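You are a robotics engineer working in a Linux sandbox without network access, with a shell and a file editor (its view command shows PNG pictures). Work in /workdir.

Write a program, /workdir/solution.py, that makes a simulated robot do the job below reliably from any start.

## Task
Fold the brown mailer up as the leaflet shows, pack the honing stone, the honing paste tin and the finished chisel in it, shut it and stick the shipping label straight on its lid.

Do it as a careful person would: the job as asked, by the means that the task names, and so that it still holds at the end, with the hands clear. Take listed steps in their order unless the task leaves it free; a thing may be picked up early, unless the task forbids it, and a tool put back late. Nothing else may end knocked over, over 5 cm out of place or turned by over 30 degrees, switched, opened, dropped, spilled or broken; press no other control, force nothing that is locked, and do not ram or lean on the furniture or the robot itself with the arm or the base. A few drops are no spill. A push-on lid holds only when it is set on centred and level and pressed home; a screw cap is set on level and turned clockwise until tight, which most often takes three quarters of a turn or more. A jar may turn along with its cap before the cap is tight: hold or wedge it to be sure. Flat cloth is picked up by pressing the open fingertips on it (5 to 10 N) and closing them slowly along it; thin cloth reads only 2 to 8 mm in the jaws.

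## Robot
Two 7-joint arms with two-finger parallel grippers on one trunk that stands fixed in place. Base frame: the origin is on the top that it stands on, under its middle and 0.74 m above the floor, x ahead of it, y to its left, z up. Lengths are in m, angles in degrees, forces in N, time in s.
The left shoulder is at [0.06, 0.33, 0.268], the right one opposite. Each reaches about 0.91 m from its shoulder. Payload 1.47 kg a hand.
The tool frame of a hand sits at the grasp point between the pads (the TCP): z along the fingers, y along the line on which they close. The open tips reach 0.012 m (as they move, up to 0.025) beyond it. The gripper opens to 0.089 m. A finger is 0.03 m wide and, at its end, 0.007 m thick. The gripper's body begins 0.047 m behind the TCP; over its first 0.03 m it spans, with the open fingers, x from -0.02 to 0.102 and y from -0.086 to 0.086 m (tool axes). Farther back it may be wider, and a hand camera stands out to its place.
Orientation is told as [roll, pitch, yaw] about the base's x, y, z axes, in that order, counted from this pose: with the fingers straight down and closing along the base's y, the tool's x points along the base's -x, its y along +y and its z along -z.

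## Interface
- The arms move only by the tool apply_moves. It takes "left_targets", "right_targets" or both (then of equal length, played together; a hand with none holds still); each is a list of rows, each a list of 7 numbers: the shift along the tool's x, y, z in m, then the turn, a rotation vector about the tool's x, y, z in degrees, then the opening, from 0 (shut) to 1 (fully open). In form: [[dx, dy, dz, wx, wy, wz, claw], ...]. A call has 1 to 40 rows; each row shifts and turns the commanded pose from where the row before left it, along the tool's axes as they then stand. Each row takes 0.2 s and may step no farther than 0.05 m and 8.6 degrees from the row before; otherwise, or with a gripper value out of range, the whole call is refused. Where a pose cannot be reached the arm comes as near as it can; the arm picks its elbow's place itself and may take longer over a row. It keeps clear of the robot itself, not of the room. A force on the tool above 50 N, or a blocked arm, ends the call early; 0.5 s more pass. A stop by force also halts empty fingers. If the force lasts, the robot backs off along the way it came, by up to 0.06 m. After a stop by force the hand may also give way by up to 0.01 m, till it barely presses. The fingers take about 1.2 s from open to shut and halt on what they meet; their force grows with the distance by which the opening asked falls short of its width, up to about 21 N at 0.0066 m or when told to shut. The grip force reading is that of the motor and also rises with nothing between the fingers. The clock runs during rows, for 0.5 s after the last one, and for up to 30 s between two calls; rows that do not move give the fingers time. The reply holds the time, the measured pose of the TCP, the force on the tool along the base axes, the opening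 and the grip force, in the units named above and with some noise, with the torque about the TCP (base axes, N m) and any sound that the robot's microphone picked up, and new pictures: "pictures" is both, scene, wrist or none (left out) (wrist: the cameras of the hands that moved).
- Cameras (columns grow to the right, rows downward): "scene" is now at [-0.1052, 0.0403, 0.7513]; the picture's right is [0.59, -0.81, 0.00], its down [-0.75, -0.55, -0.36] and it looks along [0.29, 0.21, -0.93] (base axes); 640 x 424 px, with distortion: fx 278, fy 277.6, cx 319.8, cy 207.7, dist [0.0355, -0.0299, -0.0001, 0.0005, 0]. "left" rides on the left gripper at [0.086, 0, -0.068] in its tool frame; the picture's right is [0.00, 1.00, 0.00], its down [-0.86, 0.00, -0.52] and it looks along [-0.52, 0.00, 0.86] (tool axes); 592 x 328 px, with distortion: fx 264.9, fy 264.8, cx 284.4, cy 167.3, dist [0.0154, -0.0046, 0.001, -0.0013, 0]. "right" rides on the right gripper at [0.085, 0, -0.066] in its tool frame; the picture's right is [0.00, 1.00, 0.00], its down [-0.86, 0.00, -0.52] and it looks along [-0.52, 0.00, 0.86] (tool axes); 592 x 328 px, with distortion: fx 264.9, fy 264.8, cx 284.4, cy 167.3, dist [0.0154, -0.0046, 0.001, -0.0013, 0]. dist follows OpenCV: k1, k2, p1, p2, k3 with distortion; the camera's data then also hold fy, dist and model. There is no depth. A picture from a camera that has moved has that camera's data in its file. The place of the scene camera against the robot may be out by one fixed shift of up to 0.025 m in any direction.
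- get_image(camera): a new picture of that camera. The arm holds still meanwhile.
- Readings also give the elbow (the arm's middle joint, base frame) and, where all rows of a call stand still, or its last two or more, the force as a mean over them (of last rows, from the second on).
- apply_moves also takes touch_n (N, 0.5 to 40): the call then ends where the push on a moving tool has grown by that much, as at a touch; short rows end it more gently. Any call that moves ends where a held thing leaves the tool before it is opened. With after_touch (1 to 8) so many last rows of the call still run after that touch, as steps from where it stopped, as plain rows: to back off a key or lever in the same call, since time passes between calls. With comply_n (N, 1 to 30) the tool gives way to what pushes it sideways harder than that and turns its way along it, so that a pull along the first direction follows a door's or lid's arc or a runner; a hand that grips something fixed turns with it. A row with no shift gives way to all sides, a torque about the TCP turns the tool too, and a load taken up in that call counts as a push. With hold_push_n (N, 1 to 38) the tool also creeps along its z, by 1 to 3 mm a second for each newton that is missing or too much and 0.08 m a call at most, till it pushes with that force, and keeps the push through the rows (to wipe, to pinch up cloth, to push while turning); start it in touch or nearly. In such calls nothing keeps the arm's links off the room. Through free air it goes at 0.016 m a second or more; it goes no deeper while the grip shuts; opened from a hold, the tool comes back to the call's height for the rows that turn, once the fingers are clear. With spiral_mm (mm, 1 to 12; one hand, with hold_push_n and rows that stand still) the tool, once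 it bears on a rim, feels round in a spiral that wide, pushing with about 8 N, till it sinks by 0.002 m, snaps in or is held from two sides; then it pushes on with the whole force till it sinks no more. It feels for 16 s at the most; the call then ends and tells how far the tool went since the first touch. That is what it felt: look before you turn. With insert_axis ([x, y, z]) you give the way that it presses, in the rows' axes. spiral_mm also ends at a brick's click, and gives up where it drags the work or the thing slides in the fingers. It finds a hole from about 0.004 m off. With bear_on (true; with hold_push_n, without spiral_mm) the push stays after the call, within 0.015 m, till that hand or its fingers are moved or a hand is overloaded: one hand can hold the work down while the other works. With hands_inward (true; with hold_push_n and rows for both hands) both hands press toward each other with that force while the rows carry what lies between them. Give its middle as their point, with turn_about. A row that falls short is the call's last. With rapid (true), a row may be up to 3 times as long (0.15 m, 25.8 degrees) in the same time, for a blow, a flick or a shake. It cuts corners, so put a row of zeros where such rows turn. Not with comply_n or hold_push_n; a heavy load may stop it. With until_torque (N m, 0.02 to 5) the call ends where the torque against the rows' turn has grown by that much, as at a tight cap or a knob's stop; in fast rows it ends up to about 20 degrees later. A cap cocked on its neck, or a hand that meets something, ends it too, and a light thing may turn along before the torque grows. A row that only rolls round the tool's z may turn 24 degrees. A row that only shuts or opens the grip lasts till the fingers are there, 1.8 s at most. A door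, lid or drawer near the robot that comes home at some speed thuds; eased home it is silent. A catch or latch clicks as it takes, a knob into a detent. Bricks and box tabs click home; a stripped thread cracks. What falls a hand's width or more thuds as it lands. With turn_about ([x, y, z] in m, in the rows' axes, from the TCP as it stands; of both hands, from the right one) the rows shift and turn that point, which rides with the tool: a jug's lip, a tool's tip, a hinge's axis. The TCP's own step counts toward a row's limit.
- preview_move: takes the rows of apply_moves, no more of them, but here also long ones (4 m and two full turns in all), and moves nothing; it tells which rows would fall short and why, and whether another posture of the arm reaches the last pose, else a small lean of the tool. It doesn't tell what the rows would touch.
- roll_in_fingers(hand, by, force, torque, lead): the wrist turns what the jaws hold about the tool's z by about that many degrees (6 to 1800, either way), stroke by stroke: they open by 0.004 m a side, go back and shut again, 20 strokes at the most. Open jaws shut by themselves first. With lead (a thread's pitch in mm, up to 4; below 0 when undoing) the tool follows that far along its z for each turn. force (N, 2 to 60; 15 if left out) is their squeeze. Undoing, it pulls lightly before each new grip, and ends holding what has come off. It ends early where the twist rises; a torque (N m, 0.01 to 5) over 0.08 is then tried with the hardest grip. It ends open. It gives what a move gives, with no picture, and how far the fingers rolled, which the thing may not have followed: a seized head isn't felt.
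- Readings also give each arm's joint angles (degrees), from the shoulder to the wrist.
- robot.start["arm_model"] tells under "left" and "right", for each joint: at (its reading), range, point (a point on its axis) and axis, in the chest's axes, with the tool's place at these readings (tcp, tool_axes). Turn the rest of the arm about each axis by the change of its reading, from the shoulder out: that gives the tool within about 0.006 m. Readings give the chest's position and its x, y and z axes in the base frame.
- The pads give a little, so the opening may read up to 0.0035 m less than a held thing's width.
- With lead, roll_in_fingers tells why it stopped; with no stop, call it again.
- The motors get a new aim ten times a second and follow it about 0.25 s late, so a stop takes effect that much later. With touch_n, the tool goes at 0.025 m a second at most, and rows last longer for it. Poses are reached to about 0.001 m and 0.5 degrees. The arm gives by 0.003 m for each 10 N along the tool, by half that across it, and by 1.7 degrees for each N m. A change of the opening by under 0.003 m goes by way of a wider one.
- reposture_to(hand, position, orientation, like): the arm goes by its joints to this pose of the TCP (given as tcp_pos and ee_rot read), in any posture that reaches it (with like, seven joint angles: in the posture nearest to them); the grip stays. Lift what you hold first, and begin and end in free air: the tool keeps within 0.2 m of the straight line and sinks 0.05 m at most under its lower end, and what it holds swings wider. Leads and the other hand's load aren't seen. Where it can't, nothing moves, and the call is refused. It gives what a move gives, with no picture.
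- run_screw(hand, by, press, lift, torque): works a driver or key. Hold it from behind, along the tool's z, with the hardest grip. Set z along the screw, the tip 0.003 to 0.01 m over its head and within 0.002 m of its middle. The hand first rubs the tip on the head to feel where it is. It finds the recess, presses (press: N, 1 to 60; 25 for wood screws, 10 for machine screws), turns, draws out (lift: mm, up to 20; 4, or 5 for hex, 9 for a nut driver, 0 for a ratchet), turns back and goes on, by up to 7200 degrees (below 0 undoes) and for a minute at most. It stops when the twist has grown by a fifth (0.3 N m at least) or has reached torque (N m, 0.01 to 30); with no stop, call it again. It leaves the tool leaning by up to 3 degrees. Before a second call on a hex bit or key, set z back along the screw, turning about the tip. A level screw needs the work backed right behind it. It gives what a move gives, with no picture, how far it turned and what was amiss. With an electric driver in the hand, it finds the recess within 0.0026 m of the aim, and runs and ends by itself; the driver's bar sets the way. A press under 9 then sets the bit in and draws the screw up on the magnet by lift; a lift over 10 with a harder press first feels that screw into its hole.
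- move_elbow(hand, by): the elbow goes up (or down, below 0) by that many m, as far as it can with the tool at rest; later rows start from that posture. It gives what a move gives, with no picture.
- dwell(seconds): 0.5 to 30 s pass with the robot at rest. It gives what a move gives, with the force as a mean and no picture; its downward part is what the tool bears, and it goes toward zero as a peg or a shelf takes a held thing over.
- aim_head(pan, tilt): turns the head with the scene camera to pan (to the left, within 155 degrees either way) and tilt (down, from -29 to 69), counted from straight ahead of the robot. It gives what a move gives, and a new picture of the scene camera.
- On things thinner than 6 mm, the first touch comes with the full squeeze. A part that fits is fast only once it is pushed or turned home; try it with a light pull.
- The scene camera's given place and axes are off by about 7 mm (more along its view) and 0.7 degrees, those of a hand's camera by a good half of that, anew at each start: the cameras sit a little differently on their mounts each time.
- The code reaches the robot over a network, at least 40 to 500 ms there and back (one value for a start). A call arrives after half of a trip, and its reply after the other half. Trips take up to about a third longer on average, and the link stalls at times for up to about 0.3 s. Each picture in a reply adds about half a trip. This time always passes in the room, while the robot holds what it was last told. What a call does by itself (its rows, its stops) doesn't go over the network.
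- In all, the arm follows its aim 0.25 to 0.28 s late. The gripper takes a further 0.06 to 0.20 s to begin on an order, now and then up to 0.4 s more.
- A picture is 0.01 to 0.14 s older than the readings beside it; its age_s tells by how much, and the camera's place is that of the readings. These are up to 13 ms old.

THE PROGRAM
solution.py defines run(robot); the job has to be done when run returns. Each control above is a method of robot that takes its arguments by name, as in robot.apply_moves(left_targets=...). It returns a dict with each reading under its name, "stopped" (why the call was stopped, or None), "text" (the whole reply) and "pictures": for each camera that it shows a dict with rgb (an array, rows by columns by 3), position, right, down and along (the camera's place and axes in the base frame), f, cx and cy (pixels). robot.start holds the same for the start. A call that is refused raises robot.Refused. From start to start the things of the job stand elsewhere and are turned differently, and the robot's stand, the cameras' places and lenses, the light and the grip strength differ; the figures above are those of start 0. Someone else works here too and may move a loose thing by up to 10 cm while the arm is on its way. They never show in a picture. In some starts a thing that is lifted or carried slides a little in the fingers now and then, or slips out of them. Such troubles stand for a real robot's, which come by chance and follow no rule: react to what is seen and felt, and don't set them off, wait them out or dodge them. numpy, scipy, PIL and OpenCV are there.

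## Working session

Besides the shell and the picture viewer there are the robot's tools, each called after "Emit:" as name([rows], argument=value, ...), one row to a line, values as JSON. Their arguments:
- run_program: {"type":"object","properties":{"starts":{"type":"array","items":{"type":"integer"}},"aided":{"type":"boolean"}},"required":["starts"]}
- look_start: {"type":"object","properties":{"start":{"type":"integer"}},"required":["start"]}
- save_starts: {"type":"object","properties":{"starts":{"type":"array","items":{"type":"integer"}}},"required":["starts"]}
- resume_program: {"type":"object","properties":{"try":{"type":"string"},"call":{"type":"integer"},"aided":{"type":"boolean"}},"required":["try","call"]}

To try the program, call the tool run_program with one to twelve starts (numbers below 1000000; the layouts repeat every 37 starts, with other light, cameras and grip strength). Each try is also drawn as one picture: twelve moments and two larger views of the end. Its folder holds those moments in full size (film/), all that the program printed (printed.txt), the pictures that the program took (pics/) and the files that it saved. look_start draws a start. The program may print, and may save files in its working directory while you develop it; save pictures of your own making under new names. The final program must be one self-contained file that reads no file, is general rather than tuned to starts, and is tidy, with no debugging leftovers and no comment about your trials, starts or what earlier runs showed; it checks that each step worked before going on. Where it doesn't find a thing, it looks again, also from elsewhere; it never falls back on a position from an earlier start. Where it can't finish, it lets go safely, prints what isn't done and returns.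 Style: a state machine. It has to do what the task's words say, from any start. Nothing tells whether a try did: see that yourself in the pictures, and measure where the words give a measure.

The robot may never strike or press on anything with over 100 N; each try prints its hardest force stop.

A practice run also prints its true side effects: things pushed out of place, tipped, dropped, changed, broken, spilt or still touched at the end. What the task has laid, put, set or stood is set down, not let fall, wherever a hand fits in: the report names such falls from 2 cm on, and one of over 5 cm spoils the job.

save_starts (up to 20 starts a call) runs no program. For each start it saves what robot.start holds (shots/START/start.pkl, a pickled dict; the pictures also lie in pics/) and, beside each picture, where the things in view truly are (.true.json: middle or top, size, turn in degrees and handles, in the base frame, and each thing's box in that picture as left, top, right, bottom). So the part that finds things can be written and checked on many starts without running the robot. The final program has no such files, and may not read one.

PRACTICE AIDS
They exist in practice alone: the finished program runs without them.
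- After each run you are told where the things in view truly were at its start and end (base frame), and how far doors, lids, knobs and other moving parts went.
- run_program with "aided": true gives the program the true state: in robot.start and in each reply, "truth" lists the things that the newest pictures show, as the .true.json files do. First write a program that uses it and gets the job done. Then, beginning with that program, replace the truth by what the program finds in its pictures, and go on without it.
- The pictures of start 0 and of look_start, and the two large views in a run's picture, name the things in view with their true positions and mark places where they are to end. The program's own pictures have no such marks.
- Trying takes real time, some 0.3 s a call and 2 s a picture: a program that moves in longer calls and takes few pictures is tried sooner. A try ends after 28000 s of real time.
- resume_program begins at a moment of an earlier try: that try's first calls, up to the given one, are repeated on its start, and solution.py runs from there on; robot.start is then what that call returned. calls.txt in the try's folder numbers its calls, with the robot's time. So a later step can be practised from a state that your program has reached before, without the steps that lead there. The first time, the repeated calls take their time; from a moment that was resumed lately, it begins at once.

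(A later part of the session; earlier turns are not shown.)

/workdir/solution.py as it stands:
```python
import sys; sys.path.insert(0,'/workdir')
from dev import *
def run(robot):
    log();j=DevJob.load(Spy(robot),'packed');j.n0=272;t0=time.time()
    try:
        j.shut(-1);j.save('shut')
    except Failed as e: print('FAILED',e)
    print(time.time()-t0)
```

```bash
cd /workdir; ls; wc -l src/*.py dev.py solution.py
```

```text
__pycache__
dev.py
kin.py
lib0.py
lib1.py
pics
runs
shots
solution.py
src
start0
state
tools
v
  316 src/a_core.py
  118 src/b_mailer.py
  355 src/e_fold.py
   41 src/f_room.py
  107 src/g_pack.py
   77 dev.py
    8 solution.py
 1022 total
```

```bash
cd /workdir; cat src/a_core.py src/b_mailer.py
```

```text
import re

import cv2
import numpy as np
from scipy import ndimage, optimize, spatial
from scipy.spatial.transform import Rotation

HANDS = ("left", "right")
EX, EY, UP = np.eye(3)
SPAN = 0.089                        # full opening of a gripper
HOME_AXES = np.diag([-1.0, 1.0, -1.0])
SHOULDER = {"left": np.array([0.06, 0.33, 0.268]), "right": np.array([0.06, -0.33, 0.268])}
PARK = {"left": np.array([0.36, 0.48, 0.24]), "right": np.array([0.36, -0.48, 0.24])}
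STILL = [(None,)]                   # a waypoint that stays where it is


class Failed(Exception):
    """A step could not be done, or its check showed that it did not work."""


# ---------------------------------------------------------------- geometry

def vec(*values):
    return np.array(values, float)


def unit(v):
    return np.asarray(v, float) / np.linalg.norm(v)


def turn(axis, degrees):
    return Rotation.from_rotvec(np.radians(degrees) * unit(axis)).as_matrix()


def sin(degrees):
    return np.sin(np.radians(degrees))


def cos(degrees):
    return np.cos(np.radians(degrees))


def heading(v):
    return float(np.degrees(np.arctan2(v[1], v[0])))


def wrap(degrees, period=360.0):
    return (degrees + period / 2) % period - period / 2


def angle_between(a, b):
    return np.degrees(Rotation.from_matrix(a.T @ b).magnitude())


def tool_axes(camera_side, lean_to=None, lean=0.0):
    """Fingers down, camera toward camera_side, then the wrist leaned toward lean_to."""
    x = unit(vec(camera_side[0], camera_side[1], 0))
    axes = np.stack([x, np.cross(-UP, x), -UP], 1)
    return axes if lean_to is None else turn(np.cross(UP, lean_to), lean) @ axes


def tip_reach(grip):
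    """How far the fingertips stand beyond the TCP at this opening."""
    return np.interp(grip, [0, .12, .25, .38, .5, .62, .75, .88, 1],
                     [24.3, 24.9, 25.1, 24.8, 23.8, 22.1, 19.6, 16.2, 12.3]) / 1000


def tip_offset(axes, grip, side=None):
    """From the TCP to midway between the tips, or to the pad's end of the finger that lies toward side."""
    across = 0.0 if side is None else np.sign(axes[:, 1] @ side) * grip * SPAN / 2
    return axes @ vec(0, across, tip_reach(grip))


def tip_at(point, axes, grip, side=None):
    """The waypoint that puts that tip at point."""
    return point - tip_offset(axes, grip, side), axes, grip


def hand_points(grip):
    """Points on the fingers and the body of a hand, in its tool frame."""
    half, reach = grip * SPAN * 500, tip_reach(grip) * 1000
    finger = [(x, half + y, s) for x in (-15, -5, 5, 15) for y in (0, 6) for s in range(0, 39, 2)]
    back = [(half + 13, s) for s in range(8, 49, 2)] + [(half + 13 + 3.5 * k, 48 + k) for k in range(1, 11)]
    finger += [(x, y, s) for x in (-7, 7) for y, s in back + [(half + 48, 65), (half + 48, 72)]]
    points = [(x, side * y, reach - s) for x, y, s in finger for side in (1, -1)]
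    for xs, y, zs in (((-28, 37), 52, (-46, -156)), ((-55, -30), 18, (-81, -118)), ((72, 115), 20, (-64, -101))):
        points += [(x, across, z) for x in np.linspace(*xs, 4) for across in np.linspace(-y, y, 5) for z in np.linspace(*zs, 6)]
    return np.array(points) / 1000


def other(hand):
    return "right" if hand == "left" else "left"


def side_of(hand):
    return 1 if hand == "left" else -1


# ---------------------------------------------------------------- the arms

def column(x, y, radius, top):
    return np.array([(x + radius * cos(a), y + radius * sin(a), z)
                     for a in range(0, 360, 30) for z in np.arange(0, top, 0.025)])


TRUNK = np.vstack([column(-0.014, 0, 0.055, 0.6), column(0.06, 0.33, 0.065, 0.34), column(0.06, -0.33, 0.065, 0.34)])


def arm_balls(hand, position, axes, grip):
    """Balls (centres, radii) that enclose a hand, its wrist and its forearm, the elbow being up."""
    half = grip * SPAN / 2
    pairs = [(0, half + 0.004, 0.012, 0.017), (0, half + 0.009, -0.015, 0.017), (0, half + 0.035, -0.045, 0.02),
             (0, 0.022, -0.07, 0.038), (0, 0.018, -0.125, 0.04)]
    balls = np.array(pairs + [(x, -y, z, r) for x, y, z, r in pairs]
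                     + [(-0.04, 0, -0.1, 0.027), (0.094, 0, -0.082, 0.03), (0.06, 0, -0.105, 0.015),
                        (0, 0, -0.175, 0.048), (0, 0, -0.225, 0.05), (0, 0, -0.265, 0.05)])
    knee = position - 0.247 * axes[:, 2]
    outward = (knee - SHOULDER[hand]) * vec(1, 1, 0)
    wrist = knee - 0.076 * unit(outward - axes[:, 2] * (outward @ axes[:, 2]))
    reach = wrist - SHOULDER[hand]
    length = np.clip(np.linalg.norm(reach), 0.13, 0.64)
    along = (0.298 ** 2 - 0.351 ** 2 + length ** 2) / (2 * length)
    upward = unit(UP - unit(reach) * unit(reach)[2])
    elbow = SHOULDER[hand] + unit(reach) * along + upward * np.sqrt(0.298 ** 2 - along ** 2)
    forearm = wrist + np.outer((0, 0.2, 0.4, 0.7, 1), elbow - wrist)
    return np.vstack([position + balls[:, :3] @ axes.T, forearm]), np.r_[balls[:, 3], 0.06, 0.055, 0.055, 0.06, 0.065]


def arm_gap(hand, pose, other_pose):
    """How far apart the arms are, with hand at pose and the other one at other_pose."""
    (centres, radii), (others, other_radii) = arm_balls(hand, *pose), arm_balls(other(hand), *other_pose)
    return (np.linalg.norm(centres[:, None] - others, axis=2) - radii[:, None] - other_radii).min()


class Rig:
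    """The robot, with the commanded pose of each hand kept in the base frame."""

    def __init__(self, robot):
        self.robot = robot
        self.reply = robot.start
        self.aim, self.grip = {}, {}
        self.loaded = set()         # hands whose commanded pose has crept away in a force-controlled move
        self.load = {hand: np.zeros((0, 3)) for hand in HANDS}      # points of what a hand carries, in its tool frame
        self.keep_off()
        for hand in HANDS:
            self.resync(hand)
            self.grip[hand] = float(np.clip(self.width(hand) / SPAN, 0, 1))

    def call(self, name, **arguments):
        self.reply = {**self.reply, **getattr(self.robot, name)(**arguments)}
        return self.reply

    def pose(self, hand):
        axes = Rotation.from_euler("xyz", self.reply[hand + "_ee_rot"], degrees=True).as_matrix()
        return vec(*self.reply[hand + "_tcp_pos"]), axes @ HOME_AXES

    def width(self, hand):
        return self.reply[hand + "_gripper_width"]

    def force(self, hand):
        return vec(*self.reply[hand + "_wrist_force"])

    def tip(self, hand, side=None):
        position, axes = self.pose(hand)
        return position + tip_offset(axes, self.width(hand) / SPAN, side)

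    def resync(self, hand):
        self.aim[hand] = self.pose(hand)

    def _poses(self, hand, waypoints, step, swing):
        """One pose per row. A waypoint is (position, axes, grip); what is left out or None stays."""
        position, axes = self.aim[hand]
        grip, poses = self.grip[hand], []
        for waypoint in waypoints:
            given = (*waypoint, None, None)[:3]
            goal, goal_axes, grip = (old if new is None else new for new, old in zip(given, (position, axes, grip)))
            spin = Rotation.from_matrix(axes.T @ goal_axes).as_rotvec()
            rows = max(np.linalg.norm(goal - position) / step, np.degrees(np.linalg.norm(spin)) / swing)
            rows = max(1, int(np.ceil(rows - 1e-6)))
            for part in np.arange(1, rows + 1) / rows:
                poses.append((position + (goal - position) * part,
                              axes @ Rotation.from_rotvec(spin * part).as_matrix(), grip))
            position, axes = goal, goal_axes
        return poses

    def play(self, paths, step=0.045, swing=8.4, carrying=False, **options):
        """Runs waypoints for one or both hands. Returns why the move ended early, or None.
        Card that slips off the fingers ends it only when they are carrying."""
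        plans = {hand: self._poses(hand, path, step, swing) for hand, path in paths.items()}
        length = max(len(plan) for plan in plans.values())
        for plan in plans.values():
            plan += plan[-1:] * (length - len(plan))
        for first in range(0, length, 40):
            targets = {}
            for hand, plan in plans.items():
                rows = targets[hand + "_targets"] = []
                for goal, goal_axes, grip in plan[first:first + 40]:
                    position, axes = self.aim[hand]
                    spin = np.degrees(Rotation.from_matrix(axes.T @ goal_axes).as_rotvec())
                    rows.append([float(v) for v in (*(axes.T @ (goal - position)), *spin, grip)])
                    self.aim[hand], self.grip[hand] = (goal, goal_axes), grip
            reply = self.call("apply_moves", **targets, **options)
            reason = reply["stopped"] or ("out of reach" if "out of reach" in reply["text"] else None)
            for hand in plans:
                if "hold_push_n" in options:
                    self.loaded.add(hand)
                if reason or hand in self.loaded:
                    self.resync(hand)
                if "hold_push_n" not in options:
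                    self.loaded.discard(hand)
            if reason and "held thing left" in reason and not carrying:
                row = re.search(r"row (\d+)", reason)
                rest = first + int(row[1]) - 1 if row else min(first + 40, length) - 1
                return self.play({hand: plan[rest:] for hand, plan in plans.items()}, step, swing, **options)
            if reason:
                return reason
        return None

    def together(self, paths, **options):
        """As play, where nothing but a touch that was asked for may end the move. Tells whether one did."""
        reason = self.play(paths, **options)
        if reason and "changed by as much as was asked" not in reason:
            raise Failed("a move ended early: " + reason)
        return bool(reason)

    def move(self, hand, waypoints, **options):
        return self.together({hand: waypoints}, **options)

    def shift(self, hand, by, grip=None, **options):
        return self.move(hand, [(self.aim[hand][0] + by, None, grip)], **options)

    def set_grip(self, hand, grip):
        return self.move(hand, [(None, None, grip)])

    def route(self, hand, goal, height, vias=()):
        """Waypoints up to height, round the shoulder and down to goal. The wrist rolls the way that
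        its last joint allows: all along the way, or between the two places vias."""
        position, axes = self.aim[hand]
        shoulder = SHOULDER[hand]

        def polar(place, tool):
            lean = Rotation.align_vectors([tool[:, 2]], [-UP])[0]
            bearing = heading(place - 0.25 * tool[:, 2] - shoulder)
            roll = wrap(bearing - heading(lean.inv().apply(tool[:, 0])))
            return vec(np.hypot(*(place - shoulder)[:2]), heading(place - shoulder), max(place[2], height),
                       *lean.as_rotvec(), bearing, roll)

        def pose(radius, azimuth, z, lean_x, lean_y, lean_z, bearing, roll):
            place = vec(shoulder[0] + radius * cos(azimuth), shoulder[1] + radius * sin(azimuth), z)
            upright = tool_axes((cos(bearing - roll), sin(bearing - roll)))
            return place, Rotation.from_rotvec((lean_x, lean_y, lean_z)).as_matrix() @ upright

        stops = [polar(position, axes), polar(*goal[:2])]
        joint = -side_of(hand) * self.reply[hand + "_joint angles"][6]
        if abs(stops[0][7]) > 120 and abs(joint) > 120:
            stops[0][7] = joint + wrap(stops[0][7] - joint)
        stops[1:1] = [np.r_[polar(via, HOME_AXES)[:7], stop[7]] for via, stop in zip(vias, stops)]
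        path = [(*pose(*stops[0]), self.grip[hand])] if position[2] < height - 0.002 else []
        for first, last in zip(stops, stops[1:]):
            (p, a), (q, b) = pose(*first), pose(*last)
            roll = abs(last[7] - first[7] - last[6] + first[6]) + np.degrees(np.linalg.norm((last - first)[3:6])) / 2
            rows = int(np.ceil(max(np.linalg.norm(q - p) / 0.042, roll / 8, angle_between(a, b) / 8, 1)))
            path += [(*pose(*(first + (last - first) * part / rows)), goal[2]) for part in range(1, rows + 1)]
        return path + [goal]

    def travel(self, hand, goal, height=0.0):
        """Brings a hand to goal through free air, at that height at least, and clear of the other arm
        and of what stands about."""
        start, end = self.aim[hand][0], goal[0]
        near_start, near_end = (SHOULDER[hand] * vec(1, 1, 0) + 0.28 * unit((p - SHOULDER[hand]) * vec(1, 1, 0))
                                for p in (start, end))
        ends = [(pose, self.gaps(hand, pose) - 0.005) for pose in ((*self.aim[hand], self.grip[hand]), goal)]

        def free(pose):
            """Near its ends the way may be as narrow as it is there."""
            needed = [gaps + 0.2 * np.hypot(*(pose[0] - at[0])[:2]) + 0.0002 * angle_between(pose[1], at[1])
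                      for at, gaps in ends]
            return (self.gaps(hand, pose) >= np.min(needed + [vec(0.035, 0.018)], axis=0)).all()

        for vias in ((), (start, start), (end, end), (near_start, end), (start, near_end),
                     (near_start, near_end), (PARK[hand], PARK[hand])):
            for level in np.arange(max(height, min(start[2], end[2])), 0.42, 0.04):
                path = self.route(hand, goal, level, vias)
                if all(free(pose) for pose in self._poses(hand, path, 0.02, 10)):
                    return self.move(hand, path)
        raise Failed("no free way was found for the " + hand + " hand")

    def gaps(self, hand, pose):
        """How far that hand would be from the other arm, and from what stands about."""
        centres, radii = arm_balls(hand, *pose)
        centres = np.vstack([centres, pose[0] + self.load[hand] @ pose[1].T])
        radii = np.r_[radii, np.full(len(self.load[hand]), 0.015)]
        return vec(arm_gap(hand, pose, (*self.aim[other(hand)], self.grip[other(hand)])),
                   (self.obstacles.query(centres)[0] - radii).min())

    def keep_off(self, *point_sets):
        self.obstacles = spatial.cKDTree(np.vstack([TRUNK, *point_sets]))

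    def park(self, hand, height=0.2):
        self.travel(hand, (PARK[hand], tool_axes(EX), self.grip[hand]), height)

    def push(self, hand, waypoints, direction, force, **options):
        """Runs waypoints while the hand keeps up a force along direction."""
        axis = [float(v) for v in self.aim[hand][1].T @ unit(direction)]
        return self.move(hand, waypoints, hold_push_n=force, insert_axis=axis, **options)

    def press(self, hand, force, bias=0.0):
        """From just above a surface: down to the touch, then a push that lasts while the other hand works.
        The arm pushes askew at first; that is taken out, but for the sideways force bias."""
        if not self.shift(hand, -0.03 * UP, touch_n=4, step=0.005):
            raise Failed("nothing was felt under the holding hand")
        self.push(hand, STILL * 4, -UP, force, bear_on=True)
        for _ in range(2):
            askew = self.force(hand) * vec(1, 1, 0) + bias
            if np.linalg.norm(askew) > 2:
                self.push(hand, [(self.aim[hand][0] + 0.00055 * askew,)] + STILL * 2, -UP, force, bear_on=True)


# ---------------------------------------------------------------- the mailer

CARD = 0.003
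FRONT, BACK, LID, TUCK = 0.0615, -0.0617, -0.125, -0.243        # creases of the flat blank, along its x
EAR, SIDE, TOP, INNER, WING = 0.1049, 0.1083, 0.1713, 0.1781, 0.097     # and along its y
WALL = 0.063
SIDE_REACH = 0.239
SIDES = (1, -1)


def blank_panels():
    """name: (parent, a point of the crease, the way from it to the free edge, outline), as the blank lies flat.
    Its x runs from the middle of the base to the front wall, its y to the left."""
    def mirrored(half):
        return half + [(x, -y) for x, y in half[::-1]]

    def both_ends(half):
        return half + [(-x, y) for x, y in half[::-1]]

    panels = {"base": (None, None, None, mirrored([(61.5, 108.3), (-61.7, 108.3)])),
              "front": ("base", FRONT * EX, EX, mirrored([(61.5, 104.9), (124.5, 104.9)])),
              "back": ("base", BACK * EX, -EX, mirrored([(-61.7, 104.9), (-125, 104.9)])),
              "lid": ("back", LID * EX, -EX, mirrored([(-125, 97), (-243, 97)])),
              "tuck": ("lid", TUCK * EX, -EX, mirrored([(-243, 92), (-288, 92), (-300, 80)]))}
    ear = [(65, 104.9), (65, 162), (105, 162), (121, 145), (121, 104.9)]
    for side in SIDES:
        for name, parent, crease, outline in (
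                ("front ear", "front", EAR, ear), ("back ear", "back", EAR, [(-x, y) for x, y in ear]),
                ("outer", "base", SIDE, both_ends([(63, 108.3), (63, 171.3)])),
                ("top", ("outer", side), TOP, both_ends([(60, 171.3), (60, 178.1)])),
                ("inner", ("top", side), INNER, both_ends([(58, 178.1), (55, 239)])),
                ("wing", "lid", WING, [(-125, 97), (-140, 125), (-178, 150), (-219, 150), (-240, 97)])):
            panels[name, side] = (parent, side * crease * EY, side * EY, [(x, side * y) for x, y in outline])
    return {name: (*panel[:3], np.array(panel[3]) / 1000) for name, panel in panels.items()}


PANELS = blank_panels()


class Mailer:
    """Where the mailer stands and how far each crease is folded, in degrees."""

    def __init__(self, centre, facing, folds=None):
        self.centre, self.facing = vec(centre[0], centre[1], 0), facing
        self.x, self.y = vec(cos(facing), sin(facing), 0), vec(-sin(facing), cos(facing), 0)
        self.folds = {name: 0.0 for name in PANELS if name != "base"} | (folds or {})

    def folded(self, folds):
        return Mailer(self.centre, self.facing, self.folds | folds)

    def moved(self, centre, facing):
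        return Mailer(centre, facing, self.folds)

    def at(self, x, y, z=0.0):
        return self.centre + x * self.x + y * self.y + z * UP

    def local(self, points):
        return (points - self.centre) @ np.stack([self.x, self.y, UP], 1)

    def frame(self, name):
        """Rotation and shift that take a panel from the flat blank, whose mid-plane is z = 0, to its place."""
        parent, crease, outward, _ = PANELS[name]
        if parent is None:
            return np.stack([self.x, self.y, UP], 1), self.centre + CARD / 2 * UP
        rotation, shift = self.frame(parent)
        fold = turn(np.cross(outward, UP), self.folds[name])
        return rotation @ fold, shift + rotation @ (crease - fold @ crease)

    def on(self, name, x, y, inward=0.0):
        rotation, shift = self.frame(name)
        return rotation @ vec(x, y, inward) + shift

    def against(self, name, x, y, axes, grip=0.0, finger=None, face=-1):
        """The waypoint at which a hand, or its finger that lies toward finger, just touches a panel's outer (-1)
        or inner (1) face, with the tip beside that place of the panel."""
        rotation, shift = self.frame(name)
        position, points = tip_at(self.on(name, x, y), axes, grip, finger)[0], hand_points(grip)
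        if finger is not None:
            points = points[points[:, 1] * (axes[:, 1] @ finger) > 0]
        away = face * rotation[:, 2]
        away = unit(away - max(0, away @ axes[:, 2]) * axes[:, 2])
        local, local_away = (position + points @ axes.T - shift) @ rotation, away @ rotation
        needed = (face * CARD / 2 - local[:, 2]) / local_away[2]
        meets = within(PANELS[name][3], (local + np.outer(needed, local_away))[:, :2])
        return position + needed[meets].max(initial=0) * away, axes, grip

    def points(self, spacing=0.02):
        """Points all over the card."""
        found = []
        for name, (*_, outline) in PANELS.items():
            rotation, shift = self.frame(name)
            found.append(spread(outline, spacing) @ rotation[:, :2].T + shift)
        return np.vstack(found)


def within(outline, points):
    """Which of the points lie in a convex outline."""
    edges = np.roll(outline, -1, 0) - outline
    away = points[:, None] - outline
    turns = edges[:, 0] * away[..., 1] - edges[:, 1] * away[..., 0]
    return (turns >= 0).all(1) | (turns <= 0).all(1)


def spread(outline, spacing):
    """Points along a convex outline and within it."""
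    rim = np.vstack([np.linspace(a, b, int(np.linalg.norm(b - a) / spacing) + 2)[:-1]
                     for a, b in zip(outline, np.roll(outline, -1, 0))])
    middle = outline.mean(0)
    rings = int(np.ptp(outline, axis=0).min() / 2 / spacing) + 1
    return np.vstack([middle + (rim - middle) * part / rings for part in range(1, rings + 1)] + [middle])


def arc(outward, degrees, radius, behind=0.0):
    """From a level crease to a point of its flap, which lay toward outward and is folded up by degrees;
    behind is the distance from the flap's mid-plane toward its outer face."""
    return (radius * cos(degrees) + behind * sin(degrees)) * outward + (radius * sin(degrees) - behind * cos(degrees)) * UP
```

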